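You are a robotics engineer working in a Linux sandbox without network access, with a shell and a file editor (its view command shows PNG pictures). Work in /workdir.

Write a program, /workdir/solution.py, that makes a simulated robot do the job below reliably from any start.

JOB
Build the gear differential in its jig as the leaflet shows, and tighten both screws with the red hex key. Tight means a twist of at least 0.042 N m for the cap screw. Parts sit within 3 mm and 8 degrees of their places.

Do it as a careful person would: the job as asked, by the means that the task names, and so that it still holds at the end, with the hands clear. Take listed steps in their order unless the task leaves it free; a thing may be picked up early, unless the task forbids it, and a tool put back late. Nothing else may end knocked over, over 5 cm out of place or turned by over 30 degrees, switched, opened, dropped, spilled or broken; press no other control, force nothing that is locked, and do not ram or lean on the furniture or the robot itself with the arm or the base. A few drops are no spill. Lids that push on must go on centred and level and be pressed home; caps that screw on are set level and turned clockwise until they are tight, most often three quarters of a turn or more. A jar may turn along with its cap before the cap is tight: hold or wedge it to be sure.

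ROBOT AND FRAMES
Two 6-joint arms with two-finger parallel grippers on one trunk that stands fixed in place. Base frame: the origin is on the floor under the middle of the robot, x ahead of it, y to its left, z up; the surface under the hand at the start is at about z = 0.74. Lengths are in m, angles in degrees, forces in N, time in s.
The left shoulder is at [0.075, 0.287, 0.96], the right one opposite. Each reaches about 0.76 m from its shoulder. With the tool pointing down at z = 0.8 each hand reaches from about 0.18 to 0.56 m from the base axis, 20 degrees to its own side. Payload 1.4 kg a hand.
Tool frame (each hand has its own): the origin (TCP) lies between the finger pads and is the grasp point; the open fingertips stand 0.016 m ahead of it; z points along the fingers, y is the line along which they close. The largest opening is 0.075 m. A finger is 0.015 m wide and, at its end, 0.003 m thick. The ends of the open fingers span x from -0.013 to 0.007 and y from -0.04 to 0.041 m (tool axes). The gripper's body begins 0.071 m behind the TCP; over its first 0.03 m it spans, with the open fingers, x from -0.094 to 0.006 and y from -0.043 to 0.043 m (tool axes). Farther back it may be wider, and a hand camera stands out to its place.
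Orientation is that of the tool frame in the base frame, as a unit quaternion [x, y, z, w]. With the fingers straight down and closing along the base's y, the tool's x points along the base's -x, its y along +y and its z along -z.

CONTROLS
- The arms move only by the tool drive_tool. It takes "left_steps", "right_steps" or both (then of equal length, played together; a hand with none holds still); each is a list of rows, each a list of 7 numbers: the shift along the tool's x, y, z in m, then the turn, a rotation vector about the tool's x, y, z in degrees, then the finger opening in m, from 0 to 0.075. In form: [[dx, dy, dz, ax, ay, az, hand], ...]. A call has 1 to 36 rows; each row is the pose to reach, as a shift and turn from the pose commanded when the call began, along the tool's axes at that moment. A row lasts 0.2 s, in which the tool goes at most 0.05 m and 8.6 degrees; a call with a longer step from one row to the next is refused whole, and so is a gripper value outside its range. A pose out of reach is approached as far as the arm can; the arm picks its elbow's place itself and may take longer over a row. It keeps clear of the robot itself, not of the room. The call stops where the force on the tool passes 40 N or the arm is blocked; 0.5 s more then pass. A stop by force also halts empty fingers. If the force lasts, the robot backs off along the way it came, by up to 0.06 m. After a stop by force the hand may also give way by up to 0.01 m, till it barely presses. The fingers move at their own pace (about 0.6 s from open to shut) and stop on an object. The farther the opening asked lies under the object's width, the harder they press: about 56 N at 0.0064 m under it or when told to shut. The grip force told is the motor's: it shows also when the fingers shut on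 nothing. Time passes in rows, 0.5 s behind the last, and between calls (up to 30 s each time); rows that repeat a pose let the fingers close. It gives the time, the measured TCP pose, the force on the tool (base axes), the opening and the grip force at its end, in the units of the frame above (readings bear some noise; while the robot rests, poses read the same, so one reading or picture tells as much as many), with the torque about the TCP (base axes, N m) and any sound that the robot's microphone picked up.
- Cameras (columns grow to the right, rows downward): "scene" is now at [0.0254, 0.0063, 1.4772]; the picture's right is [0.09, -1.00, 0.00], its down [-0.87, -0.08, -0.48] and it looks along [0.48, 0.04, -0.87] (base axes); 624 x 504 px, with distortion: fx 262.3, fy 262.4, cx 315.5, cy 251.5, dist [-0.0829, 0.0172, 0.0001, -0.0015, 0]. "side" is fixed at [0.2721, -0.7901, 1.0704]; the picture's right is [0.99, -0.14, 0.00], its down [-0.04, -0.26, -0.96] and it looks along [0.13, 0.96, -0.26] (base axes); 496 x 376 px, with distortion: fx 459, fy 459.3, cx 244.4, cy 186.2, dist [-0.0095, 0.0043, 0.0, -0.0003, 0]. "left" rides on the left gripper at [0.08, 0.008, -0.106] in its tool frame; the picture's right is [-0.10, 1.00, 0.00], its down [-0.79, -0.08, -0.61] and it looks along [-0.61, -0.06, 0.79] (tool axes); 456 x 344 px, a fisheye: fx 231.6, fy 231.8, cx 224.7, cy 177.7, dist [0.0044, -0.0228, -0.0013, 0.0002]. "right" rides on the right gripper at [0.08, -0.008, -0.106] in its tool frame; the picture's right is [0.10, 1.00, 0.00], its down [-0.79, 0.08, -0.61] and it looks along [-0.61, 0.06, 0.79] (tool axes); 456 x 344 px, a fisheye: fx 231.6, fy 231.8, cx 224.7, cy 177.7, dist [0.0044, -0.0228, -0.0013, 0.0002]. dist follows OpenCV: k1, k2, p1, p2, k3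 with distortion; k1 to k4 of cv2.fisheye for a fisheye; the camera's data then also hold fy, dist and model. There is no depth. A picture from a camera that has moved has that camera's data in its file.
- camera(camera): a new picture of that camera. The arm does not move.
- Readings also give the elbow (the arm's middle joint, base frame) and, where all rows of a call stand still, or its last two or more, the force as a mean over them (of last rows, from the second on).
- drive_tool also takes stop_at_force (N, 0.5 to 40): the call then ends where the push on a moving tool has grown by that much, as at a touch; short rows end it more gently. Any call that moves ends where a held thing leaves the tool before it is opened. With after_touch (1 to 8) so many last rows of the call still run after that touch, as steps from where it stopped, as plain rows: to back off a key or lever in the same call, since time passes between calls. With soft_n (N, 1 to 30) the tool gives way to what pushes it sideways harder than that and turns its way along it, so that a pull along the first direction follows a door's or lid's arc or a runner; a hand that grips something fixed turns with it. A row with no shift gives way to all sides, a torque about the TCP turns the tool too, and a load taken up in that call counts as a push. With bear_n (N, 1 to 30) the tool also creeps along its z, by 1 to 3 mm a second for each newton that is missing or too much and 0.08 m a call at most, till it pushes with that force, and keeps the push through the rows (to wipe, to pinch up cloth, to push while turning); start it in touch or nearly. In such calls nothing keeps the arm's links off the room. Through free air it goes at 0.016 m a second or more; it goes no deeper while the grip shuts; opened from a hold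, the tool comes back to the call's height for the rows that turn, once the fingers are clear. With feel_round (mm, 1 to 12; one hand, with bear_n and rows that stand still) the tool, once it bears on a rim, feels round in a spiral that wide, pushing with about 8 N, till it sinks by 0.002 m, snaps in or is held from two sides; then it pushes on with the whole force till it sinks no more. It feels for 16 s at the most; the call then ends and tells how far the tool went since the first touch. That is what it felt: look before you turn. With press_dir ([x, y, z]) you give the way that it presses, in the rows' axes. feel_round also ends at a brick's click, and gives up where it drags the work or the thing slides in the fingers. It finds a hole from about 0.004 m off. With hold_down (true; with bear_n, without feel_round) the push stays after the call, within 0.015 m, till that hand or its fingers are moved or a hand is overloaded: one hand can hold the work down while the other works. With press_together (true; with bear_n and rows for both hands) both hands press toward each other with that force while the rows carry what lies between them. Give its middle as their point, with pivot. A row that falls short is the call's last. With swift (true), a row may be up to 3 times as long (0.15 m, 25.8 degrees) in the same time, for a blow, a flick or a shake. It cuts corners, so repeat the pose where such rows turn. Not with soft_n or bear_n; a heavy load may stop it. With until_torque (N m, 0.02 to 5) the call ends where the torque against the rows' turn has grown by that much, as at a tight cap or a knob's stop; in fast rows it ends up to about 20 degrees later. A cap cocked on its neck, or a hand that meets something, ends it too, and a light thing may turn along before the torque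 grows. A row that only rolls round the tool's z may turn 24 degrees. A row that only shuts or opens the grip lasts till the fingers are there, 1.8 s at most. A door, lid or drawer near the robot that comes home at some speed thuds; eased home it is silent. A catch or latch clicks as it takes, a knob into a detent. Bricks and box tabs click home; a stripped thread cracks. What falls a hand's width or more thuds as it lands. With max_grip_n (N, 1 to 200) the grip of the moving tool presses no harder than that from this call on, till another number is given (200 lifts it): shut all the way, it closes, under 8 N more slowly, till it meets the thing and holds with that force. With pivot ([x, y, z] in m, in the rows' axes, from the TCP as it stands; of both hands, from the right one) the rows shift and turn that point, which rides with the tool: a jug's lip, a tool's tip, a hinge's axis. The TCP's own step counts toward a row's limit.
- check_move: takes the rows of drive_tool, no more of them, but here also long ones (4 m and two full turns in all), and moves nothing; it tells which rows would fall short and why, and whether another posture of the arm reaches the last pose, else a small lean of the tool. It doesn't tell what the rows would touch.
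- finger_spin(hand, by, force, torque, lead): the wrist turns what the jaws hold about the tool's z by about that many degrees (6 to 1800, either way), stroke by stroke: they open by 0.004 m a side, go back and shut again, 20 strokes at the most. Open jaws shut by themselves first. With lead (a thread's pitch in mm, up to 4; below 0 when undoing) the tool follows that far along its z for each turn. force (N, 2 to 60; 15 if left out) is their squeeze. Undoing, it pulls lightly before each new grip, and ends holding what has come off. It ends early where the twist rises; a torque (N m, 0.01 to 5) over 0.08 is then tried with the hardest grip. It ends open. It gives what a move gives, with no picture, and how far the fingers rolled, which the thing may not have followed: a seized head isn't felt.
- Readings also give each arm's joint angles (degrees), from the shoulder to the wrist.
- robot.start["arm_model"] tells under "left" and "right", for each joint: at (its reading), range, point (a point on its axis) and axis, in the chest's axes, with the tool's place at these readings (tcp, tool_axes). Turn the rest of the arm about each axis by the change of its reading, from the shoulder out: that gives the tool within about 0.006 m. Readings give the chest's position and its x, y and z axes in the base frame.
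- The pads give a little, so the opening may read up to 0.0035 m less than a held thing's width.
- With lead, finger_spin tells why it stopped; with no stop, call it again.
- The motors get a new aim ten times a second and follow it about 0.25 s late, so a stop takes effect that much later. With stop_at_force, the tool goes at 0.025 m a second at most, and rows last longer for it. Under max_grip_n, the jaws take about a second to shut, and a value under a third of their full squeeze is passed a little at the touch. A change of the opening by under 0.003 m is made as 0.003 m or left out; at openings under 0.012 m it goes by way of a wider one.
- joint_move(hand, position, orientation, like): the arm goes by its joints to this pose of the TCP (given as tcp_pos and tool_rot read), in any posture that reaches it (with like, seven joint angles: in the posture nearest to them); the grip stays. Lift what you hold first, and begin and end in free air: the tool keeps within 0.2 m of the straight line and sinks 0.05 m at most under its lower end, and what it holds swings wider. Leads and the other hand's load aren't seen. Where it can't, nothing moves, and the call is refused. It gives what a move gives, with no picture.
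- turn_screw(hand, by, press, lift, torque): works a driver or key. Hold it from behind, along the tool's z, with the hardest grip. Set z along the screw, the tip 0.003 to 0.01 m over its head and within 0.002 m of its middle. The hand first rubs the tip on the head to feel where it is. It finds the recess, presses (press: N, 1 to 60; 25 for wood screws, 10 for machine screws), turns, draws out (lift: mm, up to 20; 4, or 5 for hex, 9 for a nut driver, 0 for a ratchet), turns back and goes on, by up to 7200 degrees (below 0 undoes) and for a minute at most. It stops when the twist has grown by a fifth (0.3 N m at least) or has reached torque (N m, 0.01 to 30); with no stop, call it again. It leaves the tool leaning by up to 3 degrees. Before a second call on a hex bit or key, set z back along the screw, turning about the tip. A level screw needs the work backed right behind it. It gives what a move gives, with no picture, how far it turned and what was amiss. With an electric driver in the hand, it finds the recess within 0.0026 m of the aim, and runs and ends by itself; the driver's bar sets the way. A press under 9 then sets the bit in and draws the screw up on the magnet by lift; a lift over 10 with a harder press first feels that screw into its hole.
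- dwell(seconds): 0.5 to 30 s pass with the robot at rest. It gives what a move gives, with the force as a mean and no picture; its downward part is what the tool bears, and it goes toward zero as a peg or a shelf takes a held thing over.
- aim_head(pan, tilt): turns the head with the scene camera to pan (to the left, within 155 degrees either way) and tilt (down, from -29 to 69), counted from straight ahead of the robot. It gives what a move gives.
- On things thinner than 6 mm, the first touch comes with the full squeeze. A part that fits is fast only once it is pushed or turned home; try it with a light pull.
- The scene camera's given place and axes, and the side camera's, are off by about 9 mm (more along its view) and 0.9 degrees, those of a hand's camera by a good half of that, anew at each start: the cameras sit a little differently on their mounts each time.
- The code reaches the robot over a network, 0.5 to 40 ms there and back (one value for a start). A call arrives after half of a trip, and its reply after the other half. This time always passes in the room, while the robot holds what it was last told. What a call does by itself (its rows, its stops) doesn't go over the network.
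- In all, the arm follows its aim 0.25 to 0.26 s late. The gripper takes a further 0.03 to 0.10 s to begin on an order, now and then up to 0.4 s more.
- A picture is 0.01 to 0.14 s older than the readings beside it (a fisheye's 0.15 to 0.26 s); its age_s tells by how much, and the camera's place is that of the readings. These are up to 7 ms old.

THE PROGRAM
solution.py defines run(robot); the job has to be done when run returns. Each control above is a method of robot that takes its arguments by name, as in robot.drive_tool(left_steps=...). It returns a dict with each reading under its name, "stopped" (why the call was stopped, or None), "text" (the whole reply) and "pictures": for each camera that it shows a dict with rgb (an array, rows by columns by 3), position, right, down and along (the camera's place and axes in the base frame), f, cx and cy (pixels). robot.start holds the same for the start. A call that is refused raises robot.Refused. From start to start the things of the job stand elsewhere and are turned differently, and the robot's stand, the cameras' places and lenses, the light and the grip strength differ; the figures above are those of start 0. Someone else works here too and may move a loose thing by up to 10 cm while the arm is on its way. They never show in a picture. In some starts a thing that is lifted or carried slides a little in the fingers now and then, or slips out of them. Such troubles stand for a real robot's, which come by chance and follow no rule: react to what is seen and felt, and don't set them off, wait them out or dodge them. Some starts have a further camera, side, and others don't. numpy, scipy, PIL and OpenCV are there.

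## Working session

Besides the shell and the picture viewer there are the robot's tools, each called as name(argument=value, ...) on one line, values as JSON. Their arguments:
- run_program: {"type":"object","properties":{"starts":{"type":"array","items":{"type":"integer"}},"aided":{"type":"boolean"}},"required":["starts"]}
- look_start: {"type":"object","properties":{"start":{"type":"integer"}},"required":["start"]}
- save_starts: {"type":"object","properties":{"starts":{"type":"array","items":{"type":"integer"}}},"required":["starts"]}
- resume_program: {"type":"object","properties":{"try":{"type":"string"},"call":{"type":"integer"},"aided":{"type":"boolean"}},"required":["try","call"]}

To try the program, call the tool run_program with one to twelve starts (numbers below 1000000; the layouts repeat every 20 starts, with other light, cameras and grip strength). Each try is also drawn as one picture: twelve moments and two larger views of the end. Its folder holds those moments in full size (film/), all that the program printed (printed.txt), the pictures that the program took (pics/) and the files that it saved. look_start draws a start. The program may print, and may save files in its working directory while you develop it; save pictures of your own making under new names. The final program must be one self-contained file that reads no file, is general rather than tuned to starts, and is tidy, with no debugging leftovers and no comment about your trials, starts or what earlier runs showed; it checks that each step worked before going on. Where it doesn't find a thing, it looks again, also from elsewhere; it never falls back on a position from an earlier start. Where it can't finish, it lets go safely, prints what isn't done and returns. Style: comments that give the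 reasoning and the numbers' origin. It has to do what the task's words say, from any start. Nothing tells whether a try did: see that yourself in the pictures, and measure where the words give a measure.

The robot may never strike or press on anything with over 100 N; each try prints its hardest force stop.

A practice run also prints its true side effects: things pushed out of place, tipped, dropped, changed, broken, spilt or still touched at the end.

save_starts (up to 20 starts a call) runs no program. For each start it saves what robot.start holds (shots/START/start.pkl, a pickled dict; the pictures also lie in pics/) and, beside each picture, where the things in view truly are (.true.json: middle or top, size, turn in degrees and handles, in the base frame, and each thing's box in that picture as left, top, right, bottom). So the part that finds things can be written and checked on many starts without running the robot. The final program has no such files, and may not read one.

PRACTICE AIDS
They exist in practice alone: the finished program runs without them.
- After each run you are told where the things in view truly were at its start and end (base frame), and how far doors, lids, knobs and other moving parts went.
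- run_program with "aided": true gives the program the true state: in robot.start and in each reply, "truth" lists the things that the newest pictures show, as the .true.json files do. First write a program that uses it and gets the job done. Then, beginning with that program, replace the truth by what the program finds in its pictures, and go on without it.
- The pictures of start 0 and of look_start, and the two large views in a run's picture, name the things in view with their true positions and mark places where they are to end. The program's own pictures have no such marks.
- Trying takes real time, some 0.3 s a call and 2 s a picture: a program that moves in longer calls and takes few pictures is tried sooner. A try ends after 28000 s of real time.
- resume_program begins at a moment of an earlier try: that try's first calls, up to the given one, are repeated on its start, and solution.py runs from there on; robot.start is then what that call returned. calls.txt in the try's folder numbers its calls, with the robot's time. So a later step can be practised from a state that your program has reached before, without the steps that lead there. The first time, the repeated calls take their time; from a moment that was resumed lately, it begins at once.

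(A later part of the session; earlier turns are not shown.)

```bash
cd /workdir && nproc && cat ks.py | head -40; python3 ks.py 040_start188 | cut -c1-170 | head -90
```

```text
2
import sys,re
f='runs/%s/out.txt'%sys.argv[1];lo=int(sys.argv[2]) if len(sys.argv)>2 else 0;hi=int(sys.argv[3]) if len(sys.argv)>3 else 999
def num(s): return [float(x) for x in s.split()]
def j(s): return ','.join('%.1f'%x for x in num(s))
n=0;line='';rows=[];on=False;tail=''
def out():
    global line,rows
    if line and lo<=n<hi: print(line,' '.join('%.1f,%.1f,%.1f%s'%(*a[0],'' if a[2] else '!') for a in rows[-1:]),'lag %.1f'%max(a[1] for a in rows) if rows else '',tail)
    line='';rows=[]
for l in open(f):
    on|=l.startswith('plan key')
    if not on: continue
    if l.startswith(('sweep','SKIP','Stopped','plan key','=== ','strokes','DEV','Trace')) or any(k in l for k in('trying again','observed','REFUSED','glide off','crept','STUCK')):
        out()
        if lo<=n<hi: print(re.sub(r' +',' ',l.strip())[:130])
    m=re.match(r' feel +(\S+) +(\S+) top (\S+) shift \[(.*?)\] hover \[(.*?)\] read \[(.*?)\] off \[(.*?)\] drift \[(.*?)\]',l)
    if m: out();n+=1;tail='';line='%d a%s/%s t%s s%s hv%s rd%s OFF %s |'%(n,m[1],m[2],m[3],j(m[4])[:-4],j(m[5]),j(m[6]),j(m[7]));continue
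    if line:
        m=re.match(r'\s+(-?\d+) \[(.*?)\] lag (\S+) ex (\S+) (in)?',l)
        if m: rows.append((num(m[2]),float(m[3]),bool(m[5])))
        if l.startswith('    truth'): tail=' '.join('%s%d/%d/%d'%(a[0][0],round(a[1]*1000)-800,a[2],a[3]) for a in eval(l[10:]))
out()
plan key left 8.58 [-36. 65. 55. 17. 46. 37.] [-36. 64. 54. 19. 46. 37.] 0.029 bend 41 40 lean 60 [ 0. 0. -4.] to [ 512. -132. 758
observed [ 2.8 -0.4 1.1 -0. -1.6 0.7] at point [ 1.9 -0.4 1.2]
observed [-0.3 -0.3 0.1 -0.2 -0. -0.5] at point [-0.4 -0.1 0.1]
sweep first screw left [219. 99.]
1 a222/218 t-1.2 s0.0,1.6 hv1.5,-1.6,2.5 rd0.3,0.7,-1.4 OFF 0.7,0.0,-1.3 |   c15/176/0 r74/37/2
2 a222/219 t-2.5 s0.0,0.0 hv3.5,-0.9,8.3 rd2.4,2.3,1.0 OFF 3.6,1.4,1.3 |   c15/176/0 r75/39/2
3 a222/219 t-1.3 s0.5,0.2 hv2.3,-1.9,2.0 rd1.9,-0.1,-0.3 OFF 3.5,-0.9,0.3 |   c15/176/0 r76/38/1
4 a222/219 t-1.0 s0.8,0.0 hv0.9,-0.4,2.4 rd0.3,1.3,-1.6 OFF 0.8,0.2,-1.3 |   c15/175/0 r77/38/1
5 a196/193 t-1.3 s0.8,0.0 hv0.3,-0.5,2.4 rd0.2,0.1,-3.1 OFF -0.2,0.1,-1.8 | 0.8,0.1,1.0 lag 0.7 c14/78/0 r75/-80/1
crept 3.74 [ 4.1 -0. 1. ] 355
observed [ 4.9 -1.8 -2.1 -1.1 -3.4 0. ] at point [ 3.2 -1.2 -2.1]
observed [-0.1 -0.1 -0. -0.1 -0.1 -0. ] at point [-0.2 -0.1 -0. ]
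sweep first screw left [217. 97.]
6 a220/217 t-1.4 s-0.0,1.6 hv2.4,-0.3,4.0 rd0.5,1.6,-2.5 OFF 0.6,0.5,-2.0 |   c15/76/1 r69/37/2
7 a220/216 t-3.4 s0.0,0.0 hv2.8,-0.7,2.7 rd2.5,-0.4,1.9 OFF 2.6,-1.3,2.5 |   c14/76/0 r73/36/2
8 a218/216 t-1.2 s0.5,0.5 hv0.9,-0.6,3.3 rd-0.4,0.8,-2.7 OFF 0.5,0.5,-2.1 | -0.1,0.4,0.5 lag 1.0 c14/-43/0 r73/-81/2
9 a218/216 t-1.3 s0.2,0.2 hv0.6,0.3,1.4 rd-0.3,0.9,-2.6 OFF 0.3,0.5,-2.0 | -0.1,0.9,0.2 lag 0.9 c14/-163/0 r72/-81/2
10 a220/218 t-1.3 s0.0,0.0 hv1.5,0.0,3.1 rd-0.8,2.8,-0.1 OFF -0.3,1.7,0.3 |   c14/-164/0 r74/38/1
11 a220/220 t-1.0 s0.0,0.0 hv1.0,-0.7,2.8 rd-1.0,0.2,-0.7 OFF -0.8,-0.6,0.0 |   c14/-164/0 r73/40/1
12 a218/216 t-1.0 s0.0,0.0 hv0.4,-1.5,2.3 rd-0.6,-0.8,-0.8 OFF 0.1,-0.8,-0.0 |   c14/-164/0 r73/36/1
13 a220/216 t-1.0 s0.0,0.2 hv0.7,-0.7,2.2 rd-0.0,0.6,-3.0 OFF 0.5,0.4,-2.4 | 0.2,0.9,0.6 lag 0.9 c14/77/0 r71/-82/2
14 a218/215 t-1.1 s0.0,0.0 hv1.2,0.2,2.0 rd-0.9,2.0,-0.6 OFF -0.6,0.9,0.1 |   c14/77/0 r73/34/3
15 a218/215 t-1.1 s0.0,0.0 hv1.4,-0.5,2.7 rd-0.2,0.8,-3.0 OFF 0.5,0.4,-2.3 | -0.0,1.1,0.5 lag 1.1 c13/-43/0 r74/-81/2
16 a218/214 t-1.2 s0.0,0.0 hv2.4,-0.9,4.2 rd1.1,0.5,-0.4 OFF 1.4,-0.8,0.1 |   c13/-43/0 r74/34/3
17 a218/216 t-1.1 s0.0,0.0 hv1.0,-0.7,3.5 rd-0.8,0.3,-3.6 OFF 0.4,0.3,-2.5 | 0.1,1.0,1.0 lag 1.1 
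glide off left [ 0.102 0.426 -0.937 2.301 -0.101 0.79 ] None t: 1033.1
crept 3.78 [ 0.9 0.1 -3.9] 333
observed [ 4.4 -2. -1.9 -1.6 -3.6 0.1] at point [ 2.5 -1.1 -2. ]
glide off right [-0.102 -1.015 2.182 -1.198 0.134 0.075] None t: 1058.2
observed [-0.2 -0.1 0. -0. -0.1 -0.1] at point [-0.3 -0.1 0. ]
sweep first screw left [217. 97.]
18 a218/218 t-2.6 s-0.0,1.3 hv1.3,-1.1,5.8 rd-1.4,1.7,-0.1 OFF -0.4,2.0,0.6 |   c13/-163/0 r72/38/2
19 a218/217 t-2.0 s0.0,-0.2 hv0.7,-0.4,2.4 rd-0.1,0.4,-3.3 OFF 0.6,0.3,-2.4 | -0.5,1.1,0.9 lag 1.3 c13/77/0 r71/-80/2
crept 1.67 [-0.4 0.6 -2.2] 316
20 a218/219 t-2.2 s0.2,0.0 hv0.9,-0.6,2.0 rd-0.4,1.0,-0.1 OFF 0.1,0.2,0.6 |   c13/77/0 r73/38/2
21 a218/216 t-1.6 s0.2,-0.2 hv0.9,-0.5,1.4 rd0.1,0.6,-0.9 OFF 0.5,-0.8,-0.0 |   c13/77/0 r73/35/4
22 a218/218 t-1.6 s0.2,0.0 hv0.8,-0.8,3.0 rd-0.3,1.3,-0.9 OFF -0.1,1.0,-0.1 |   c13/76/0 r72/37/3
23 a218/217 t-1.7 s0.2,-0.2 hv1.2,-0.8,2.0 rd-0.9,0.3,-0.8 OFF -0.2,0.4,-0.0 |   c13/76/0 r72/37/2
24 a218/217 t-1.7 s0.2,-0.2 hv1.4,-0.3,2.6 rd-0.1,0.4,-1.1 OFF 1.5,0.1,0.1 |   c13/76/0 r71/36/3
25 a218/218 t-1.6 s0.2,-0.2 hv1.4,-1.2,2.9 rd-0.7,-0.9,-0.9 OFF 0.3,-0.5,-0.1 |   c13/76/0 r73/38/2
26 a212/210 t-1.6 s0.2,0.0 hv0.5,-1.8,2.6 rd-1.6,-0.8,-1.8 OFF -1.3,-0.8,-1.2 |   c13/76/0 r70/30/3
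DEV ABORT
Traceback (most recent call last):
```

```bash
cd /workdir && sed -n 1,231p src/f_motion.py
```

```text
# ---------------------------------------------------------------------------- moving

class Trouble(Exception):
    """A step did not work out."""


class TooNear(Trouble):
    """The robot would not go that near its own body."""


class Spoilt(Trouble):
    """Trying the step again is of no use."""


def between(A, B, f):
    return nudge(A, gap(B, A) * f)


def lifted(T, by):
    """T moved by a vector, or straight up by a number."""
    return frame(T[:3, 3] + (by * Z if np.isscalar(by) else by), T[:3, :3])


def turned(T, point, angle):
    """T turned about the vertical through a point."""
    return frame(point, rz(angle)) @ frame(-point) @ T


def heading(T):
    return math.atan2(T[1, 0], T[0, 0])


class Hand(Arm):
    """Drives one arm against its friction.

    A joint stays put until its command is about BAND ahead, then follows that far behind. So the command leads
    each joint by its band while it is to move, and returns to the joint afterwards.
    """

    BAND = np.array([0.3, 1.9, 0.85, 1.1, 0.9, 0.7]) * RAD
    STIFFNESS = np.array([80, 80, 80, 10, 10, 10])  # N m per radian, from pressing on the table
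    SCATTER = np.array([0.06, 0.25, 0.4, 0.15, 0.1, 0.1]) * RAD  # of a small step, as the joint breaks free

    def __init__(self, robot, name):
        super().__init__(robot.start, name)
        self.robot, self.world = robot, None
        # How it holds a part, whether that needs a second look, its last picture of that part, and by how many
        # pixels the next one may differ from that.
        self.hold, self.unsure, self.seen, self.alarm = None, False, None, 0
        self.aim, self.exact, self.jaws = self.chain.fk(self.q), False, min(self.opening, 0.075)
        # Friction differs from arm to arm, so these are learnt as it moves, for either way round: the lead
        # while gliding, and the lead that breaks a joint free in a short or a long kick.
        self.band = np.array([self.BAND * 0.85] * 2)
        self.stiction = np.array([[self.BAND * 1.35] * 2, [self.BAND * [1.5, 0.9, 1, 1, 1, 1]] * 2])

    def call(self, control, **arguments):
        try:
            reply = getattr(self.robot, control)(**arguments)
        except self.robot.Refused as refusal:
            raise Trouble(str(refusal))
        self.world.read(reply)
        return reply

    def resync(self):
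        """Makes the commanded pose known again, after a stop or a control that chose its own way. Free air only."""
        for rise in (0, 0.004, 0.01):
            T = lifted(self.chain.fk(self.q), rise)
            try:
                self.call("joint_move", hand=self.name, position=T[:3, 3].tolist(), like=self.chain.reading(self.q),
                          orientation=Rotation.from_matrix(T[:3, :3]).as_quat().tolist())
                self.aim, self.exact = T, True
                return
            except Trouble:
                continue

    def play(self, commands):
        """Runs rows through these commanded joints. Returns the last reply."""
        poses = [self.aim]
        for q in commands:
            T, last = self.chain.fk(np.clip(q, self.chain.lo + 0.003, self.chain.hi - 0.003)), poses[-1]
            step = gap(T, last)
            n = math.ceil(max(norm(step[:3]) / 0.048, norm(step[3:]) / (8.3 * RAD), 1e-9))
            poses += [between(last, T, (i + 1) / n) for i in range(n)]
        for first in range(0, len(poses) - 1, 36):
            part = [inv(poses[first]) @ T for T in poses[first + 1:first + 37]]
            rows = [[*D[:3, 3], *(rotvec(D) / RAD), self.jaws] for D in part]
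            reply = self.call("drive_tool", **{self.name + "_steps": np.array(rows).tolist()})
            if reply["stopped"] or "out of reach" in reply["text"]:
                self.aim, self.exact = self.chain.fk(self.q), False
                kind = TooNear if "robot's body" in reply["text"] else Trouble
                raise kind(reply["stopped"] or f"the {self.name} arm fell short")
        self.aim = poses[-1]
        return reply

    def lead(self, q, force, tip):
        """How far the command must lie beyond the joints q to exert `force` at the point `tip` of the tool."""
        T, pts, axes = self.chain.links(q)
        return np.cross(axes, apply(T, tip) - pts) @ force / self.STIFFNESS

    def follow(self, poses):
        """The joints for a row of true poses."""
        path = [self.joints_for(T, 1.5 * RAD) for T in poses]
        if any(q is None for q in path):
            raise Trouble(f"the {self.name} arm can't reach there")

    def line(self, goal):
        """True poses along the straight line from here to `goal`."""
        start = self.tool()
        step = gap(goal, start)
        n = math.ceil(max(norm(step[:3]) / 0.008, norm(step[3:]) / (4 * RAD), 1e-9))
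        return [between(start, goal, (i + 1) / n) for i in range(n)]

    def paced(self, path, pace):
        """The joint path from the present pose, cut into rows of `pace` metres that start and end gently."""
        path = np.array([self.q] + list(path))
        poses = [self.chain.fk(q) for q in path]
        steps = np.array([gap(b, a) for a, b in zip(poses, poses[1:])])
        # A nearly stretched arm begins to swing if its elbow is hurried, so the elbow's way counts for more there.
        elbow = 0.2 * np.abs(np.diff(path[:, 2])) / np.sin((path[1:, 2] - self.chain.crank).clip(0.1, math.pi / 2))
        length = np.max([norm(steps[:, :3], axis=1), 0.3 * norm(steps[:, 3:], axis=1), elbow], 0)
        length = np.r_[0, np.cumsum(length + 1e-9)]
        n = math.ceil(length[-1] / pace)
        speed = np.minimum(1, np.minimum(np.arange(1, n + 3), np.arange(n + 2, 0, -1)) / 2.5) if n > 1 else np.ones(1)
        marks = np.r_[0, np.cumsum(speed)] / speed.sum() * length[-1]
        return np.array([np.interp(marks, length, column) for column in path.T]).T

    def led(self, path):
        """The commands that take the joints along a path (after its first point) in spite of their friction."""
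        way = np.clip(np.diff(path, axis=0) / (0.04 * RAD), -1, 1)
        return path[1:] + way * np.where(way > 0, self.band[1], self.band[0])

    def glide(self, path, pace=0.03, free=True):
        """Follows a joint path and comes to rest, so that a picture taken next is a still one."""
        path = self.paced(path, pace)
        commands = list(self.led(path))
        reply = self.play(commands + commands[-1:] * 2 + [path[-1]])
        if self.exact and free:
            last = path[-1] - path[max(0, len(path) - 5)]
            which = (last > 0).astype(int), range(6)
            clear = (np.abs(last) > 0.5 * RAD) & (last * (path[-1] - path[-2]) > 0.03 * RAD * np.abs(last))
            self.band[which] += 0.5 * np.clip((path[-1] - self.q) * np.sign(last), -0.8 * RAD, 0.8 * RAD) * clear
            self.band = np.clip(self.band, 0.3 * self.BAND, 1.8 * self.BAND)
        if (np.abs(self.q - path[-1]) > self.BAND + 1.2 * RAD).any():
            print("glide off", self.name, (self.q - path[-1]) / RAD, reply["stopped"], reply["text"][:200].split("left_tcp")[0])  #dev
        return reply

    def slide(self, goal, pace=0.02, free=True):
        return self.glide(self.follow(self.line(goal)), pace, free)

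    def withdraw(self, goal):
        """Slides toward `goal` as far as the arm can."""
        poses = list(itertools.takewhile(lambda T: self.joints_for(T, 1.5 * RAD) is not None, self.line(goal)))
        if poses:
            self.glide(self.follow(poses), 0.01, False)

    def inch(self, step):
        """Turns joints by small amounts, each with a short kick that barely breaks it free."""
        before, long = self.q, (np.abs(step) > 0.7 * RAD) | (np.arange(6) == 0)
        which, gain = (long.astype(int), (step > 0).astype(int), range(6)), np.where(long, 1.0, 0.5)
        kick, rows = np.sign(step) * self.stiction[which] + step / gain, np.where(long, 3, 1)
        self.play([before + np.where(rows > i, kick, step) for i in range(rows[step != 0].max() + 2)])
        short = np.abs(step) - np.sign(step) * (self.q - before)
        self.stiction[which] += 0.5 * np.clip(short / gain, -0.4 * RAD, 0.4 * RAD)
        self.stiction = np.clip(self.stiction, 0.5 * self.BAND, 2.4 * self.BAND)

    def settle(self, goal, point, allow, tries=8):
        """Brings the tool to the true pose `goal` within `allow` (shift at `point`, turn; base axes).

        Each round uses only the joints whose gain outweighs their scatter. Returns whether it got there.
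        """
        for _ in range(tries):
            T = self.tool()
            tip = apply(inv(goal), point)
            error = np.r_[point - apply(T, tip), gap(goal, T)[3:]] / allow
            if np.abs(error).max() < 1 or _ == tries - 1: print("  settle", _, (error * allow * SC).round(2))  #dev
            if np.abs(error).max() < 1:
                return True
            J = self.chain.jacobian(self.q)
            J[:3] += np.cross(J[3:].T, apply(T, tip) - T[:3, 3]).T
            J, best = J / allow[:, None], (3 * norm(error) ** 2, None)
            for choice in range(1, 64):
                used = np.array([choice >> j & 1 for j in range(6)], bool)
                step = np.zeros(6)
                step[used] = np.linalg.solve(J[:, used].T @ J[:, used] + np.eye(used.sum()) * (0.2 / RAD) ** 2, J[:, used].T @ error)
                cost = 3 * norm(error - J @ step) ** 2 + ((J * self.SCATTER)[:, used] ** 2).sum()
                if cost < best[0]:
                    best = cost, step
            if best[0] > 2.7 * norm(error) ** 2:
                print("  settle gives up", _, (error * allow * SC).round(2))  #dev
                break
            self.inch(best[1])
        return False

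    def downward(self, point):
        """How a point that rides on the tool moves as the shoulder joint alone turns by a radian."""
        _, pts, axes = self.chain.links(self.q)
        return np.cross(axes[1], point - pts[1])

    def touch_down(self, point, depth, force, wait=0):
        """Lowers a point on the tool by `depth` and bears on with `force`, for `wait` more rows.

        Joints that start together break free at different moments, which sends the tool a millimetre astray.
        The shoulder alone keeps to its arc.
        """
        q, tip = self.q, apply(inv(self.tool()), point)
        step = np.eye(6)[1] * (self.band[1, 1] - depth / self.downward(point)[2])
        self.play([q + step + self.lead(q, -push * Z, tip) for push in [force / 3] + [force] * (1 + wait)])

    def stir(self, point, push, force):
        """Bears down on a point of the tool with `force`, while a sideways `push` goes round and round it."""
        q, tip = self.q, apply(inv(self.tool()), point)
        pushes = [push * rz(a * RAD) @ X for a in range(0, 541, 45)] + [0, 0]
        self.play([q + self.lead(q, side - force * Z, tip) for side in pushes])

    def press_round(self, T, point, start, end, force):
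        """Turns the tool round the vertical through a point on it, bearing down there.

        The angles count from the pose T. Whatever the tool is now off that way is made up for as it goes.
        """
        share = np.linspace(0, 1, 2 + int(abs(end - start) / (6.7 * RAD)))
        path, tip = self.follow(turned(T, point, start + (end - start) * f) for f in share), apply(inv(T), point)
        path += np.outer(1 - share, self.q - path[0])
        commands = [command + self.lead(q, -force * Z, tip) for q, command in zip(path[1:], self.led(path))]
        self.play(commands + commands[-1:])

    def grip(self, opening, force=200, wait=5):
        self.jaws = opening
        return self.call("drive_tool", **{self.name + "_steps": [[0, 0, 0, 0, 0, 0, opening]] * wait}, max_grip_n=force)
```

```bash
cd /workdir && awk '/^plan key/{on=1} on' runs/040_start188/out.txt | grep -E "settle|^ feel" | cut -c1-150 | sed -n 1,70p; grep -n "def hover" -A32 src/k_fit.py
```

```text
  settle 1 [-0.26 -0.95  1.25  0.3   0.2   0.07]
  settle 5 [-0.06 -0.67  0.96  0.14  0.75 -0.32]
  settle 7 [-0.08 -1.98  1.18  2.1  -0.19  0.02]
  settle 7 [ 0.1  -0.15  1.22 -0.26 -0.52  3.26]
 feel  222  218 top -1.2 shift [0.  1.6 0. ] hover [ 1.5 -1.6  2.5] read [ 0.3  0.7 -1.4] off [ 0.7  0.  -1.3] drift [0. 0. 0.]
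  settle 7 [-2.47  1.62  0.95 -0.84  1.21  1.33]
 feel  222  219 top -2.5 shift [0. 0. 0.] hover [ 3.5 -0.9  8.3] read [2.4 2.3 1. ] off [3.6 1.4 1.3] drift [0. 0. 0.]
  settle 7 [ 0.73  0.23  1.3  -0.47 -0.31  3.12]
 feel  222  219 top -1.3 shift [0.5 0.2 0. ] hover [ 2.3 -1.9  2. ] read [ 1.9 -0.1 -0.3] off [ 3.5 -0.9  0.3] drift [0.2 0.2 0. ]
  settle gives up 5 [-0.16 -0.2   0.44 -0.14  0.03  2.35]
 feel  222  219 top -1.0 shift [0.8 0.  0. ] hover [ 0.9 -0.4  2.4] read [ 0.3  1.3 -1.6] off [ 0.8  0.2 -1.3] drift [0.5 0.  0. ]
  settle 7 [-0.03 -1.15 -0.08 -0.55 -0.87  2.28]
 feel  196  193 top -1.3 shift [0.8 0.  0. ] hover [ 0.3 -0.5  2.4] read [ 0.2  0.1 -3.1] off [-0.2  0.1 -1.8] drift [0.5 0.  0. ]
  settle 7 [-3.05  1.08 -0.66 -0.2   0.53  1.01]
 feel  220  217 top -1.4 shift [-0.   1.6  0. ] hover [ 2.4 -0.3  4. ] read [ 0.5  1.6 -2.5] off [ 0.6  0.5 -2. ] drift [0.5 0.  0. ]
  settle 7 [-2.92  1.22  0.04 -0.24  0.99  2.2 ]
 feel  220  216 top -3.4 shift [0. 0. 0.] hover [ 2.8 -0.7  2.7] read [ 2.5 -0.4  1.9] off [ 2.6 -1.3  2.5] drift [0.5 0.  0. ]
  settle gives up 3 [-0.09  0.07 -0.45 -0.29 -1.33  1.66]
 feel  218  216 top -1.2 shift [0.5 0.5 0. ] hover [ 0.9 -0.6  3.3] read [-0.4  0.8 -2.7] off [ 0.5  0.5 -2.1] drift [ 0.8 -0.2  0. ]
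  settle 7 [-1.52 -0.51  0.06 -0.64  0.53  0.95]
 feel  218  216 top -1.3 shift [0.2 0.2 0. ] hover [0.6 0.3 1.4] read [-0.3  0.9 -2.6] off [ 0.3  0.5 -2. ] drift [ 0.8 -0.2  0. ]
  settle 7 [-0.24 -1.32 -2.3  -0.75  0.76  1.79]
 feel  220  218 top -1.3 shift [0. 0. 0.] hover [1.5 0.  3.1] read [-0.8  2.8 -0.1] off [-0.3  1.7  0.3] drift [ 0.8 -0.2  0. ]
  settle 1 [-0.2   0.12 -0.    0.04  0.32  0.  ]
 feel  220  220 top -1.0 shift [0. 0. 0.] hover [ 1.  -0.7  2.8] read [-1.   0.2 -0.7] off [-0.8 -0.6  0. ] drift [0.7 0.  0. ]
  settle 7 [-0.17 -1.4   1.12 -1.17 -0.52  3.31]
 feel  218  216 top -1.0 shift [0. 0. 0.] hover [ 0.4 -1.5  2.3] read [-0.6 -0.8 -0.8] off [ 0.1 -0.8 -0. ] drift [ 0.5 -0.1  0. ]
  settle 7 [ 0.03  0.07  0.59 -0.14  0.05  3.52]
  settle gives up 7 [ 0.03  0.07  0.59 -0.14  0.05  3.52]
 feel  220  216 top -1.0 shift [0.  0.2 0. ] hover [ 0.7 -0.7  2.2] read [-0.   0.6 -3. ] off [ 0.5  0.4 -2.4] drift [ 0.5 -0.3  0. ]
  settle 7 [-0.83 -1.58  1.4  -0.76 -0.43  1.95]
 feel  218  215 top -1.1 shift [0. 0. 0.] hover [1.2 0.2 2. ] read [-0.9  2.  -0.6] off [-0.6  0.9  0.1] drift [ 0.5 -0.3  0. ]
  settle 7 [ 0.42 -1.37  0.1  -0.84 -0.9   2.63]
 feel  218  215 top -1.1 shift [0. 0. 0.] hover [ 1.4 -0.5  2.7] read [-0.2  0.8 -3. ] off [ 0.5  0.4 -2.3] drift [ 0.4 -0.1  0. ]
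  settle 7 [-0.37  0.37 -0.8  -0.76  0.22  2.95]
 feel  218  214 top -1.2 shift [0. 0. 0.] hover [ 2.4 -0.9  4.2] read [ 1.1  0.5 -0.4] off [ 1.4 -0.8  0.1] drift [ 0.4 -0.1  0. ]
  settle 6 [-0.18  0.07 -0.68 -0.72 -0.26  1.73]
 feel  218  216 top -1.1 shift [0. 0. 0.] hover [ 1.  -0.7  3.5] read [-0.8  0.3 -3.6] off [ 0.4  0.3 -2.5] drift [ 0.6 -0.3  0. ]
  settle 4 [ 0.14  0.14 -0.78  0.25  0.31 -0.15]
 feel  218  218 top -2.6 shift [-0.   1.3  0. ] hover [ 1.3 -1.1  5.8] read [-1.4  1.7 -0.1] off [-0.4  2.   0.6] drift [ 0.6 -0.3  0. ]
  settle 7 [ 0.04 -0.16  0.36 -0.09 -0.56  0.77]
 feel  218  217 top -2.0 shift [ 0.  -0.2  0. ] hover [ 0.7 -0.4  2.4] read [-0.1  0.4 -3.3] off [ 0.6  0.3 -2.4] drift [ 0.6 -0.3  0. ]
  settle 1 [-0.06  0.08  0.78  0.69  0.59 -0.75]
 feel  218  219 top -2.2 shift [0.2 0.  0. ] hover [ 0.9 -0.6  2. ] read [-0.4  1.  -0.1] off [0.1 0.2 0.6] drift [ 0.6 -0.3  0. ]
  settle gives up 6 [-0.08 -0.02  1.4  -1.28  0.33  1.81]
 feel  218  216 top -1.6 shift [ 0.2 -0.2  0. ] hover [ 0.9 -0.5  1.4] read [ 0.1  0.6 -0.9] off [ 0.5 -0.8 -0. ] drift [ 0.6 -0.3  0. ]
  settle 2 [ 0.01  0.24 -0.15 -0.18  0.97 -0.27]
 feel  218  218 top -1.6 shift [0.2 0.  0. ] hover [ 0.8 -0.8  3. ] read [-0.3  1.3 -0.9] off [-0.1  1.  -0.1] drift [ 0.7 -0.4  0. ]
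  settle 7 [ 1.05 -1.26  0.34 -0.78 -0.26  0.58]
 feel  218  217 top -1.7 shift [ 0.2 -0.2  0. ] hover [ 1.2 -0.8  2. ] read [-0.9  0.3 -0.8] off [-0.2  0.4 -0. ] drift [ 0.6 -0.1  0. ]
  settle 7 [-0.82 -0.2  -0.05 -0.21 -0.2   0.44]
 feel  218  217 top -1.7 shift [ 0.2 -0.2  0. ] hover [ 1.4 -0.3  2.6] read [-0.1  0.4 -1.1] off [1.5 0.1 0.1] drift [0.5 0.  0. ]
  settle 7 [ 1.8  -1.56  0.43 -0.69 -0.5   0.59]
 feel  218  218 top -1.6 shift [ 0.2 -0.2  0. ] hover [ 1.4 -1.2  2.9] read [-0.7 -0.9 -0.9] off [ 0.3 -0.5 -0.1] drift [0.7 0.1 0. ]
  settle 7 [ 0.45 -0.34  0.27 -0.9  -0.06  1.95]
 feel  212  210 top -1.6 shift [0.2 0.  0. ] hover [ 0.5 -1.8  2.6] read [-1.6 -0.8 -1.8] off [-1.3 -0.8 -1.2] drift [0.7 0.1 0. ]
61:    def hover(self, hand, goal, foot, allow, height):
62-        """Brings the tool to `height` over the pose `goal`, on the arc along which touch_down will take it there.
63-
64-        `foot` is the point of the held thing that has to be exact.
65-        """
66-        point = apply(goal @ self.load(hand)[1], foot)
67-        way = hand.downward(point)
68-        hand.settle(lifted(goal, way * height / way[2]), point + way * height / way[2], allow)
69-
70-    def enter(self, hand, name, fold, height, floor):
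71-        """Gets the held part started where it engages, at `height` over its seat, and takes it down to `floor`."""
72-        thing, fit = self.things[name], self.fits[name]
73-        foot = Z * (thing.shape.lo if thing.T[2, 2] > 0 else thing.shape.hi)
74-        allow = np.r_[0.3 * MM, 0.3 * MM, MM, RAD, RAD, (0.7 if 1 < fit.folds < ROUND else 3) * RAD]
75-
76-        def goal(up):
77-            T = self.seat(name, fold) @ inv(self.load(hand)[1])
78-            along = unit(T[:3, 1] * [1, 1, 0])
79-            return lifted(T, offer[0] * np.cross(Z, along) + offer[1] * along + up * Z)
80-
81-        def over():
82-            return thing.T[2, 3] - self.seat(name)[2, 3]
83-
84-        for count, offer in enumerate(OFFERS):
85-            hand.slide(goal(height + GAP + 0.002), 0.008, count == 0)
86-            hand.unsure |= count in (1, 8)
87-            for _ in range(2):
88-                self.watch(hand)
89-                if hand.unsure:
90-                    self.show(hand, apply(thing.T, foot))
91-                    if name != "key" and hand.follow([goal(height + GAP)])[0, 2] - hand.chain.crank < SHAKY - 2 * RAD:
92-                        raise Trouble(f"the {name} sits askew in the fingers, and the arm would have to stretch too far")
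93-                self.hover(hand, goal(height), foot, allow, GAP)
```

```bash
cd /workdir && python3 ks.py 040_start161 | cut -c1-150 | head -36; python3 ks.py 040_start169 | cut -c1-150 | head -45
```

```text
plan key right 3.79 [ 13. 24. 110. 44. -13. -80.] [ 13. 23. 109. 47. -13. -80.] 0.029 bend 97 95 lean 10 [ 0. 0. -4.] to [ 408. -2
observed [ 1.1 0. 1.7 -0.2 -0.6 0.1] at point [0.7 0.2 1.7]
observed [ 0.3 -0.1 -0.1 0.1 0.2 0. ] at point [ 0.4 -0.2 -0.1]
sweep first screw right [502. 322.]
1 a504/507 t-1.2 s-0.0,1.6 hv1.1,1.2,4.7 rd-0.1,1.7,0.1 OFF -0.4,2.4,1.1 |   c15/13/0 r73/-34/0
2 a504/505 t-0.1 s0.0,0.0 hv0.6,0.6,3.9 rd-0.7,-0.5,-2.1 OFF -1.0,-0.1,-1.1 |   c15/13/0 r72/-36/1
3 a484/486 t-0.4 s0.0,0.0 hv0.6,0.6,3.4 rd-0.9,-1.7,-1.2 OFF -0.8,-1.3,-0.1 |   c15/13/0 r73/-55/1
4 a480/483 t-0.4 s0.0,0.0 hv0.8,0.5,2.3 rd-0.2,0.1,-1.0 OFF 0.3,0.4,-0.0 |   c15/13/0 r72/-58/1
5 a504/506 t-0.4 s0.2,0.0 hv0.6,0.5,2.9 rd-0.4,-0.2,-1.8 OFF -0.8,0.0,-0.7 |   c15/13/0 r72/-35/1
crept 0.65 [0.5 0.2 2.3] 704
6 a466/464 t-0.6 s0.0,0.0 hv0.7,0.5,2.8 rd0.3,-0.4,-0.7 OFF 0.8,0.2,0.6 |   c15/13/0 r73/-77/1
crept 0.63 [-0.7 -0.2 -2.3] 705
7 a504/504 t-0.1 s0.2,0.0 hv0.8,0.4,2.9 rd0.5,-0.9,-1.2 OFF 0.1,-0.4,0.0 |   c15/13/0 r76/-37/1
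8 a470/472 t-0.1 s-0.2,0.0 hv0.5,0.8,3.7 rd-1.3,-0.1,-3.6 OFF -0.7,0.5,-2.4 | -1.0,-0.3,0.1 lag 0.3 c14/-133/0 r72/141/1
9 a502/502 t-0.3 s-0.5,0.2 hv0.1,-0.6,1.1 rd-0.4,-0.4,-3.2 OFF -0.5,-0.0,-2.5 | -1.1,0.2,0.1 lag 0.5 c14/50/0 r71/142/1
10 a502/502 t-0.6 s-0.2,0.0 hv0.6,0.5,2.2 rd-1.1,-1.0,-0.9 OFF -1.3,-0.8,-0.1 |   c14/50/0 r72/-39/2
11 a502/503 t-0.6 s-0.2,0.0 hv0.3,0.6,3.0 rd-0.9,-0.1,-3.6 OFF -0.2,-0.2,-2.5 | -2.2,0.2,-0.2 lag 0.5 c18/-117/5 r72/142/1
12 a502/502 t-0.9 s-0.2,0.0 hv0.7,0.5,3.0 rd-0.7,-0.5,-2.2 OFF -0.3,-0.4,-1.3 |   c14/-118/0 r72/-40/1
13 a502/503 t-1.2 s-0.2,0.0 hv-0.5,-2.0,0.3 rd0.2,-1.1,-2.4 OFF 0.0,-0.2,-1.6 | -2.3,-0.3,-0.6 lag 0.6 c18/62/6 r72/143/1
14 a502/502 t-1.2 s0.0,0.0 hv-0.1,0.9,2.9 rd-0.9,0.4,-2.7 OFF 0.1,-0.4,-1.8 | -1.9,0.2,-0.7 lag 0.5 c13/-118/0 r74/142/1
15 a502/502 t-1.3 s-0.2,-0.2 hv0.4,0.7,3.0 rd-0.6,-0.7,-2.4 OFF -0.1,-0.3,-1.6 | -2.4,-0.6,-1.1 lag 0.4 c13/60/0 r75/141/1
16 a502/505 t-1.4 s-0.2,-0.2 hv0.5,0.6,1.6 rd0.6,-0.5,-3.8 OFF 0.2,-0.1,-3.1 | -2.0,-0.5,-0.2 lag 0.4 c12/-121/0 r72/142/0
17 a500/500 t-1.8 s0.0,-0.2 hv-0.2,-0.7,4.0 rd-0.9,-2.9,-1.3 OFF -0.7,-3.5,-0.6 |   c12/-121/0 r72/-41/1
18 a500/500 t-2.0 s0.0,-0.2 hv0.4,0.8,2.4 rd0.1,0.1,-1.3 OFF 1.4,-1.1,-0.5 |   c12/-121/0 r71/-41/1
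19 a500/502 t-2.1 s0.0,-0.2 hv0.2,0.2,1.0 rd-0.1,-0.4,-3.7 OFF 0.0,-0.1,-2.7 | -2.0,-0.4,0.1 lag 0.5 c12/60/0 r71/143/1
20 a500/501 t-2.4 s0.0,-0.2 hv0.7,0.4,2.1 rd0.2,-0.3,-0.6 OFF -0.2,-1.2,-0.3 |   c12/60/0 r70/-40/1
21 a500/499 t-2.5 s0.0,0.0 hv0.4,0.7,3.6 rd0.1,0.3,-2.5 OFF 0.4,0.2,-1.5 | -2.2,-0.9,-1.1 lag 0.5 c12/-118/0 r73/142/1
22 a502/503 t-2.5 s0.2,0.0 hv0.6,0.6,2.4 rd1.0,0.3,-1.4 OFF 1.4,0.5,-0.6 |   c12/-118/0 r75/-38/0
23 a502/505 t-2.6 s0.2,0.0 hv0.6,0.6,1.8 rd0.5,1.6,-1.4 OFF 1.1,1.4,-0.4 |   c12/-118/0 r74/-36/1
DEV ABORT
Traceback (most recent call last):
plan key left 8.78 [-35. 68. 51. 15. 40. 31.] [-35. 66. 50. 16. 40. 31.] 0.029 bend 37 36 lean 60 [ 0. 0. -4.] to [ 525. -146. 758
observed [ 1.3 -0.4 0.5 -0.4 -1.1 0.5] at point [ 0.5 -0.1 0.6]
observed [-0.4 -0.3 0.2 -0.2 0.2 -0.2] at point [-0.3 -0.1 0.2]
sweep first screw left [219. 99.]
1 a222/222 t-1.2 s0.0,1.6 hv1.1,-1.7,4.6 rd-0.4,-0.1,-1.1 OFF 0.7,0.2,-1.0 |   c15/-9/0 r73/42/2
2 a222/222 t-2.2 s0.0,0.0 hv0.8,-0.8,2.8 rd-0.4,0.2,-0.6 OFF 0.3,0.3,0.0 |   c15/-8/0 r74/41/1
3 a198/198 t-2.1 s0.0,0.0 hv0.7,-0.7,3.1 rd-0.5,-0.3,-1.9 OFF 0.1,-0.0,-1.2 |   c15/-8/0 r73/17/2
4 a180/182 t-2.4 s0.0,0.0 hv0.7,-0.2,2.2 rd1.3,0.4,0.7 OFF 1.7,0.8,1.6 |   c15/-8/0 r76/1/1
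5 a180/180 t-1.0 s0.0,0.0 hv0.7,-0.6,3.3 rd-0.6,-0.5,-0.5 OFF 0.3,0.7,0.0 |   c15/-7/0 r75/-1/2
6 a222/222 t-1.0 s-0.2,-0.2 hv0.7,-0.6,3.7 rd-1.3,-0.6,-0.1 OFF -0.6,-0.9,-0.1 |   c15/-7/0 r73/42/2
7 a210/210 t-1.0 s0.0,0.0 hv0.7,-0.6,3.1 rd-1.2,-0.9,-0.4 OFF -0.4,0.3,-0.2 |   c15/-7/0 r74/29/2
8 a182/182 t-1.0 s0.0,-0.2 hv0.8,-0.4,2.9 rd-0.7,-0.4,-0.4 OFF -0.6,-0.1,0.1 |   c15/-7/0 r75/1/2
crept 0.63 [-1.4 -0.5 -2.6] 412
9 a222/223 t-0.9 s0.2,-0.2 hv0.8,-0.6,2.5 rd-0.2,-0.7,-0.5 OFF 1.2,-0.5,-0.3 |   c15/-7/0 r74/42/1
10 a202/203 t-1.0 s0.2,-0.2 hv0.8,-0.3,3.8 rd-0.5,0.5,-0.8 OFF 0.4,1.7,-0.3 |   c15/-7/0 r76/22/2
observed [-1.8 0.9 0.2 0.5 0.7 0.1] at point [-1.4 0.6 0.2]
observed [-0. -0. 0.1 -0.1 0. -0.2] at point [0. 0. 0.1]
sweep first screw left [219. 99.]
11 a200/200 t-1.2 s0.0,1.6 hv1.5,-1.4,5.6 rd-0.2,0.9,0.2 OFF 0.3,1.7,0.4 |   c15/-7/0 r76/20/1
12 a200/202 t-0.8 s0.2,0.0 hv0.6,-0.5,2.4 rd-0.6,-0.4,-2.8 OFF 0.3,-0.0,-2.4 | 0.7,0.3,0.9 lag 1.4 c14/-109/0 r75/-76/2
13 a220/220 t-0.9 s0.2,0.0 hv0.7,-0.7,2.7 rd-0.4,-0.2,-0.2 OFF 0.0,-1.0,-0.1 |   c14/-109/0 r74/40/2
14 a220/220 t-0.9 s0.2,0.0 hv0.7,-0.8,3.4 rd-0.6,0.3,-0.5 OFF -0.0,0.1,0.0 |   c14/-109/0 r74/40/1
15 a218/218 t-0.9 s0.5,0.0 hv0.9,-0.7,2.4 rd-0.2,0.9,-3.1 OFF 0.8,0.9,-2.5 | 0.4,-0.3,1.1 lag 1.2 c14/133/0 r74/-77/1
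16 a220/220 t-1.0 s0.2,0.2 hv0.9,-0.5,2.7 rd-0.3,0.9,-2.6 OFF 0.7,0.9,-2.2 | 0.5,-0.0,0.8 lag 1.1 c14/13/0 r74/-77/1
17 a220/221 t-1.1 s0.0,0.2 hv0.8,-0.5,3.8 rd-1.0,0.8,-2.7 OFF 0.5,0.6,-2.2 | 0.5,0.5,0.9 lag 1.5 c14/-107/0 r74/-76/2
18 a220/220 t-1.2 s0.0,0.2 hv0.9,-0.6,2.4 rd-0.5,-0.9,-0.1 OFF 0.3,-0.8,0.1 |   c14/-107/0 r74/40/2
19 a220/220 t-1.1 s0.0,0.2 hv0.6,-0.8,3.2 rd-1.1,0.1,-2.8 OFF 0.2,0.3,-2.3 | 0.9,1.0,0.9 lag 1.4 c13/133/0 r73/-76/2
20 a220/220 t-1.2 s-0.2,0.2 hv0.5,-0.6,3.5 rd-0.8,0.5,-2.4 OFF 0.2,0.3,-2.1 | 1.5,1.4,0.5 lag 1.4 c13/13/0 r71/-76/2
21 a220/220 t-1.3 s0.0,0.2 hv0.6,-0.8,3.3 rd-0.6,0.0,-2.3 OFF 0.2,0.1,-2.2 | 1.3,2.1,0.7 lag 1.4 c13/-106/0 r72/-76/1
22 a220/220 t-1.4 s0.0,0.2 hv0.9,-0.5,3.7 rd-0.9,-0.1,-2.7 OFF -0.1,0.0,-2.2 | 1.5,2.5,1.0 lag 1.4 c13/137/0 r71/-76/2
crept 0.61 [ 2.5 -1.9 1.2] 470
23 a220/220 t-1.5 s0.0,0.2 hv0.8,-0.7,3.2 rd-1.3,0.7,-2.3 OFF -0.5,-0.1,-2.1 | 1.9,2.4,0.7 lag 1.7 c13/17/0 r72/-75/1
crept 0.66 [-3. 3. -0.4] 474
24 a220/220 t-1.5 s0.0,0.2 hv0.7,-0.4,2.4 rd-0.8,0.0,-0.0 OFF -0.5,-1.2,0.4 |   c13/17/0 r73/40/2
25 a220/220 t-1.2 s0.0,0.2 hv0.8,-0.7,3.5 rd-0.5,0.6,-2.9 OFF -0.1,0.1,-2.4 | 1.3,2.1,1.0 lag 1.2 c12/-101/0 r72/-77/1
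26 a220/220 t-1.4 s0.0,0.2 hv0.7,-0.7,2.7 rd-0.7,0.7,-2.5 OFF 0.0,0.2,-2.3 | 1.8,2.2,0.8 lag 1.5 c12/140/0 r71/-76/1
crept 0.61 [-2.5 2.2 -0.9] 483
27 a220/220 t-1.5 s0.0,0.2 hv0.9,-0.4,2.6 rd-0.8,0.4,-2.6 OFF -0.2,0.0,-2.2 | 1.9,2.5,0.8 lag 1.8 c12/20/0 r71/-75/2
28 a220/220 t-1.6 s0.0,0.0 hv0.6,-0.4,3.0 rd-0.9,-0.3,-0.2 OFF -0.7,-1.3,0.2 |   c12/20/0 r72/40/1
29 a220/220 t-1.4 s0.0,0.2 hv0.9,-0.7,2.8 rd-0.3,0.2,-2.8 OFF -0.1,0.1,-2.3 | 0.5,1.8,-0.1 lag 1.2 
DEV ABORT
Traceback (most recent call last):
```

```bash
cd /workdir && seg(){ awk -v a="$2" -v b="$3" '$0~"CHECKPOINT "a{on=1;next} $0~"CHECKPOINT "b{on=0} on' runs/040_start$1/out.txt; }; echo 169 ring; seg 169 gasket ring | grep -vE "^ look|settle" | cut -c1-150 | head -50; echo; echo 184 ring;  seg 184 gasket ring | grep -vE "^ look|settle" | cut -c1-150 | head -75
```

```text
169 ring
     pose -0.78 0.08 3 3.0 [557.9 -13.9 758.7] tilt 0 rest 0.4
     pose 0.07 0.18 3 2.7 [577.  -32.1 781.3] tilt 61 rest 11.0
     pose 0.05 0.24 3 2.5 [579.4 -33.1 783.7] tilt 78 rest 13.3
     pose 0.06 0.15 3 2.4 [578.1 -31.1 786.5] tilt 91 rest 15.7
     pose 0.10 0.18 3 2.6 [572.9 -34.2 774.4] tilt 105 rest 7.5
     pose -0.01 0.17 3 2.8 [580.7 -31.1 779.4] tilt 26 rest 17.3
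     pose -0.05 0.14 3 2.6 [577.  -27.9 779.9] tilt 104 rest 12.6
     pose 0.09 0.18 3 2.3 [574.5 -35.6 784.3] tilt 81 rest 14.3
     pose 0.02 0.16 3 2.3 [574.3 -37.6 786.2] tilt 81 rest 16.1
   spot ring [574. -28. 763.] 0.37
     pose 0.53 0.22 3 2.8 [602.3 -28.5 765.1] tilt 0 rest 12.6
     pose 0.42 0.21 3 2.7 [598.4 -27.4 771.9] tilt 22 rest 11.3
     pose 0.45 0.20 3 2.9 [600.2 -25.6 761.9] tilt 0 rest 11.0
     pose 0.42 0.26 3 2.6 [602.6 -27.  763.7] tilt 79 rest -6.6
     pose 0.34 0.22 3 2.5 [587.9 -34.4 770.7] tilt 86 rest 1.2
     pose 0.38 0.20 3 2.5 [594.  -38.2 768.2] tilt 93 rest -0.5
     pose 0.40 0.21 3 2.5 [601.6 -25.5 765.6] tilt 88 rest -3.5
     pose 0.16 0.18 3 2.8 [599.1 -25.4 767.8] tilt 49 rest -0.8
   spot ring [609. -35. 747.] 0.57
   spot ring [612.   1. 746.] 0.36
   spot ring [651. -17. 747.] 0.28
   spot ring [579. -14. 763.] 0.21
     pose 0.84 0.83 4 4.0 [618.7 -23.1 747.7] tilt 1 rest -3.2
     pose 0.84 0.83 4 4.0 [618.6 -23.1 747.8] tilt 1 rest -3.1
     pose 0.84 0.83 4 4.0 [618.7 -23.1 747.8] tilt 1 rest -3.2
     pose 0.84 0.83 4 4.0 [618.7 -23.1 747.7] tilt 1 rest -3.2
  THING ring found 1.03 [614.9 -18.  747.8] tilt 1 yaw 55 | truth [-0.9 -1.   2.2] tilt 0 yaw 55
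   relocate {} 0.0
   relocate {} 0.0
     pose 0.82 0.79 3 3.0 [617.2 -23.6 749.5] tilt 1 rest -1.3
     pose 0.82 0.79 3 3.0 [617.2 -23.6 749.6] tilt 1 rest -1.2
     pose 0.82 0.79 3 3.0 [617.2 -23.6 749.5] tilt 1 rest -1.3
     pose 0.82 0.79 3 3.0 [617.2 -23.6 749.6] tilt 1 rest -1.2
   spot ring [601. -41. 763.] 0.57
   spot ring [634. -26. 746.] 0.41
  THING ring found 1.12 [613.5 -18.4 749.5] tilt 1 yaw 55 | truth [ 0.5 -0.6  0.5] tilt 0 yaw 55
plan ring right 3.09 [29. 67. 56. 19. 11. 17.] [46. 47. 78. 15. -1.  4.] 0.035 bend 43 64 lean 40 [ 0. -0. 13.] to [459. 114. 808.] tilt 0
   relocate {} 0.0
   relocate {} 0.0
   relocate {} 0.0
   relocate {} 0.0
gripped 0.0188 [-0.2  0.3  0.7  0.4 -0.4  0.4]
   relocate {} 0.0
   relocate {} 0.0
in hand 0.0188 [0.2 0.1 0.5 0.8 0.5 0.5]
   hover 0 [-0.1  0.2 34.9  0.  -0.7  0. ]
 touch [-5.6 -5.6 14.4 -2.1  1.2 -0. ]
 down [-1.7 -1.2 21.4 -0.3  0.8 -0.1] [-0.8 -0.9 -1.6]
   hover 0 [-1.4  0.   4.9 -0.5  0.4  0.1]
 touch [-1.1 -0.5  3.7 -0.5  0.5  0.2]

184 ring
   relocate 0.49 0.85
     pose 0.76 0.83 5 5.0 [ 571.8 -139.   757.2] tilt 16 rest -2.3
     pose 0.77 0.82 5 5.0 [ 571.9 -139.   757.1] tilt 15 rest -2.4
     pose 0.76 0.83 5 5.0 [ 571.8 -139.1  757.2] tilt 15 rest -2.3
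     pose 0.59 0.26 5 5.0 [ 567.9 -148.4  759.5] tilt 0 rest 1.0
   spot ring [ 557. -151.  763.] 0.66
   spot ring [ 590. -136.  746.] 0.42
  THING ring found 0.99 [ 565.3 -152.6  757.2] tilt 16 yaw -15 | truth [-0.3 -0.4  0.8] tilt 14 yaw -15
plan ring right 2.67 [ 18.  64.  54.  46.   4. -17.] [ 43.  29. 125.   1.   0.   1.] 0.035 bend 40 111 lean 30 [ 0. -0. 13.] to [330. -20. 740.] tilt 
gripped 0.0187 [ 0.   0.4  0.1 -0.1 -0.1 -0.2]
in hand 0.0187 [ 0.3 -0.3 -0.1 -0.7  0.1 -0.1]
   set down [-1.7 -4.1 -0.2 -0.7  0.4 -0.2]
     pose 0.84 0.68 3 3.0 [328.1 -21.9 750.2] tilt 0 rest -0.4
     pose 0.84 0.68 3 3.0 [328.1 -21.9 750.2] tilt 0 rest -0.4
     pose 0.84 0.68 3 3.0 [328.1 -21.8 750.2] tilt 0 rest -0.4
     pose 0.84 0.68 3 3.0 [328.1 -21.9 750.2] tilt 0 rest -0.4
   spot ring [331. -39. 746.] 0.53
   spot ring [310.  -9. 746.] 0.45
  THING ring found 1.02 [323.2 -32.3 750.2] tilt 0 yaw -6 | truth [-0.2  0.3 -0.2] tilt 0 yaw -6
plan ring right 1.64 [ 44.  33. 114.  18.   5.  16.] [30. 58. 52. 55. -2. -2.] 0.035 bend 101 38 lean 20 [ 0.  0. 11.] to [511. -17. 808.] tilt 0
gripped 0.0189 [ 0.7 -0.6  0.6  0.5 -0.1 -0.2]
  [199 drive_tool] stopped in row 6 (right hand): the held thing left the tool; the commanded pose is now the measured one | right joints allow a turn
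stopped in row 6 (right hand): the held thing left the tool; the commanded pose is now the measured one; trying again
   spot ring [339. -11. 763.] 0.48
   spot ring [324. -44. 763.] 0.18
   spot ring [303. -11. 746.] 0.04
     pose 0.81 0.71 4 4.0 [329.  -20.7 750.1] tilt 0 rest -0.6
     pose 0.81 0.71 4 4.0 [329.  -20.7 750. ] tilt 0 rest -0.7
     pose 0.68 0.41 4 4.0 [325.9 -24.9 749.2] tilt 38 rest -16.7
     pose 0.81 0.71 4 4.0 [329.  -20.7 750.1] tilt 0 rest -0.6
  THING ring found 1.03 [324.1 -31.1 750. ] tilt 0 yaw -5 | truth [-0.1  0.1 -0. ] tilt 0 yaw -5
     pose 0.82 0.70 5 5.0 [329.4 -20.6 750.3] tilt 0 rest -0.3
     pose 0.82 0.71 5 5.0 [329.4 -20.6 750.3] tilt 0 rest -0.3
     pose 0.82 0.71 5 5.0 [329.4 -20.6 750.3] tilt 0 rest -0.3
     pose 0.82 0.71 5 5.0 [329.4 -20.6 750.3] tilt 0 rest -0.3
   spot ring [338. -36. 746.] 0.53
   spot ring [323.  -3. 746.] 0.37
  THING ring found 1.04 [324.5 -31.  750.3] tilt 0 yaw -5 | truth [-0.5  0.  -0.3] tilt 0 yaw -5
plan ring right 1.85 [ 40.  38. 105.  37. -22. -76.] [29. 58. 52. 55. -2. -3.] 0.035 bend 91 38 lean 20 [ 0.  0. 11.] to [511. -17. 808.] tilt 0
gripped 0.0189 [-0.1  0.3  1.1 -0.7 -0.5 -0.1]
in hand 0.0189 [ 0.1 -0.3  0.5 -0.4 -0.5 -0.1]
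   hover 0 [ 0.7  0.2 36.5 -0.1 -0.2 -0.1]
 touch [-1.4 -1.8 24.7 -0.9  1.  -0.1]
 down [-2.7 -1.3 16.9 -0.7  1.1 -0. ] [ 0.4  1.5 -2. ]
   hover 0 [ 0.4  0.6  6.1 -0.   0.1  0. ]
 touch [ 0.3  0.3  5.7 -0.1  0.2  0. ]
 down [ 0.3  1.7  5.3  0.3 -0.3  0.1] [1.5 0.9 2.3]
   twist [ 0.3  1.8  4.4  0.5 -0.3  3.6] [-0.9  1.   8. ]
   twist [ 0.5  3.8  4.7  0.4 -0.5  0.3] [-1.8 -1.6  5.7]
   twist [ 1.6  0.8  4.1  0.5 -0.4 -3.8] [0.2 0.6 6.2]
   twist [ 1.8  1.8  4.7  0.6 -0.4 -0.5] [ 0.1 -0.4  5.2]
   watch 0.56 0.66 [-0.9 -0.7  0.2 -2.4  2.8  0. ] None 
   watch 0.56 0.66 [-0.9 -0.7  0.2 -2.4  2.9  0. ] None 
   observed [ 0.5  0.4 -0.8 -0.9  1.5 -0. ] at point [ 0.5  0.4 -0.8]
   hover 1 [ 0.5  0.3  4.6 -0.9  1.3  0.1]
 touch [-0.2  0.3  3.8 -1.   1.3  0.1]
 down [ 0.7 -0.2  4.6 -0.1 -0.   0. ] [1.7 1.9 2.9]
   twist [ 1.2  1.1  3.6  0.3 -0.1  3.5] [1.3 0.1 7.4]
   twist [ 0.6  2.4  4.2  0.3 -0.5  0.4] [3.2 1.9 4. ]
   twist [ 0.8  1.6  3.6  0.  -0.5 -3.6] [ 0.  -0.3  5.4]
   twist [ 2.2  1.2  3.6  0.5 -0.5 -0.4] [-0.3 -0.2  9.1]
   watch 0.59 0.74 [-1.9 -1.4  1.  -2.5  3.   0. ] None 
   watch 0.54 0.67 [-2.1 -1.4  1.  -2.7  3.1  0. ] None 
   hover 2 [ 1.5  0.8  5.7  0.  -0.3 -0. ]
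 touch [ 1.8 -0.   4.3 -0.2 -0.2  0. ]
 down [ 2.8  0.8  4.3  0.2 -0.5 -0.1] [0.6 0.6 3.4]
   twist [ 3.  -0.4  3.7  0.3 -0.2  3.7] [-1.5 -0.5  5.7]
   twist [ 2.5  2.4  3.9  0.4 -0.5  0.4] [-0.3  0.2  4.2]
   twist [ 2.6  2.3  3.8  0.3 -0.6 -3.5] [-0.4 -0.1  6.5]
   twist [ 3.3  1.   3.6  0.4 -0.4 -0.7] [-0.7  0.1  5.8]
   watch 0.53 0.66 [-2.  -1.4  1.  -2.5  2.9  0. ] None 
   watch 0.53 0.65 [-2.1 -1.4  1.  -2.5  2.8  0. ] None 
   hover 3 [-0.2  0.1  4.9 -0.1  0.1  0.1]
 touch [-0.6 -0.2  4.2 -0.2  0.1  0.1]
 down [ 0.5 -0.   4.4  0.1 -0.4  0. ] [0.4 1.3 2.1]
```

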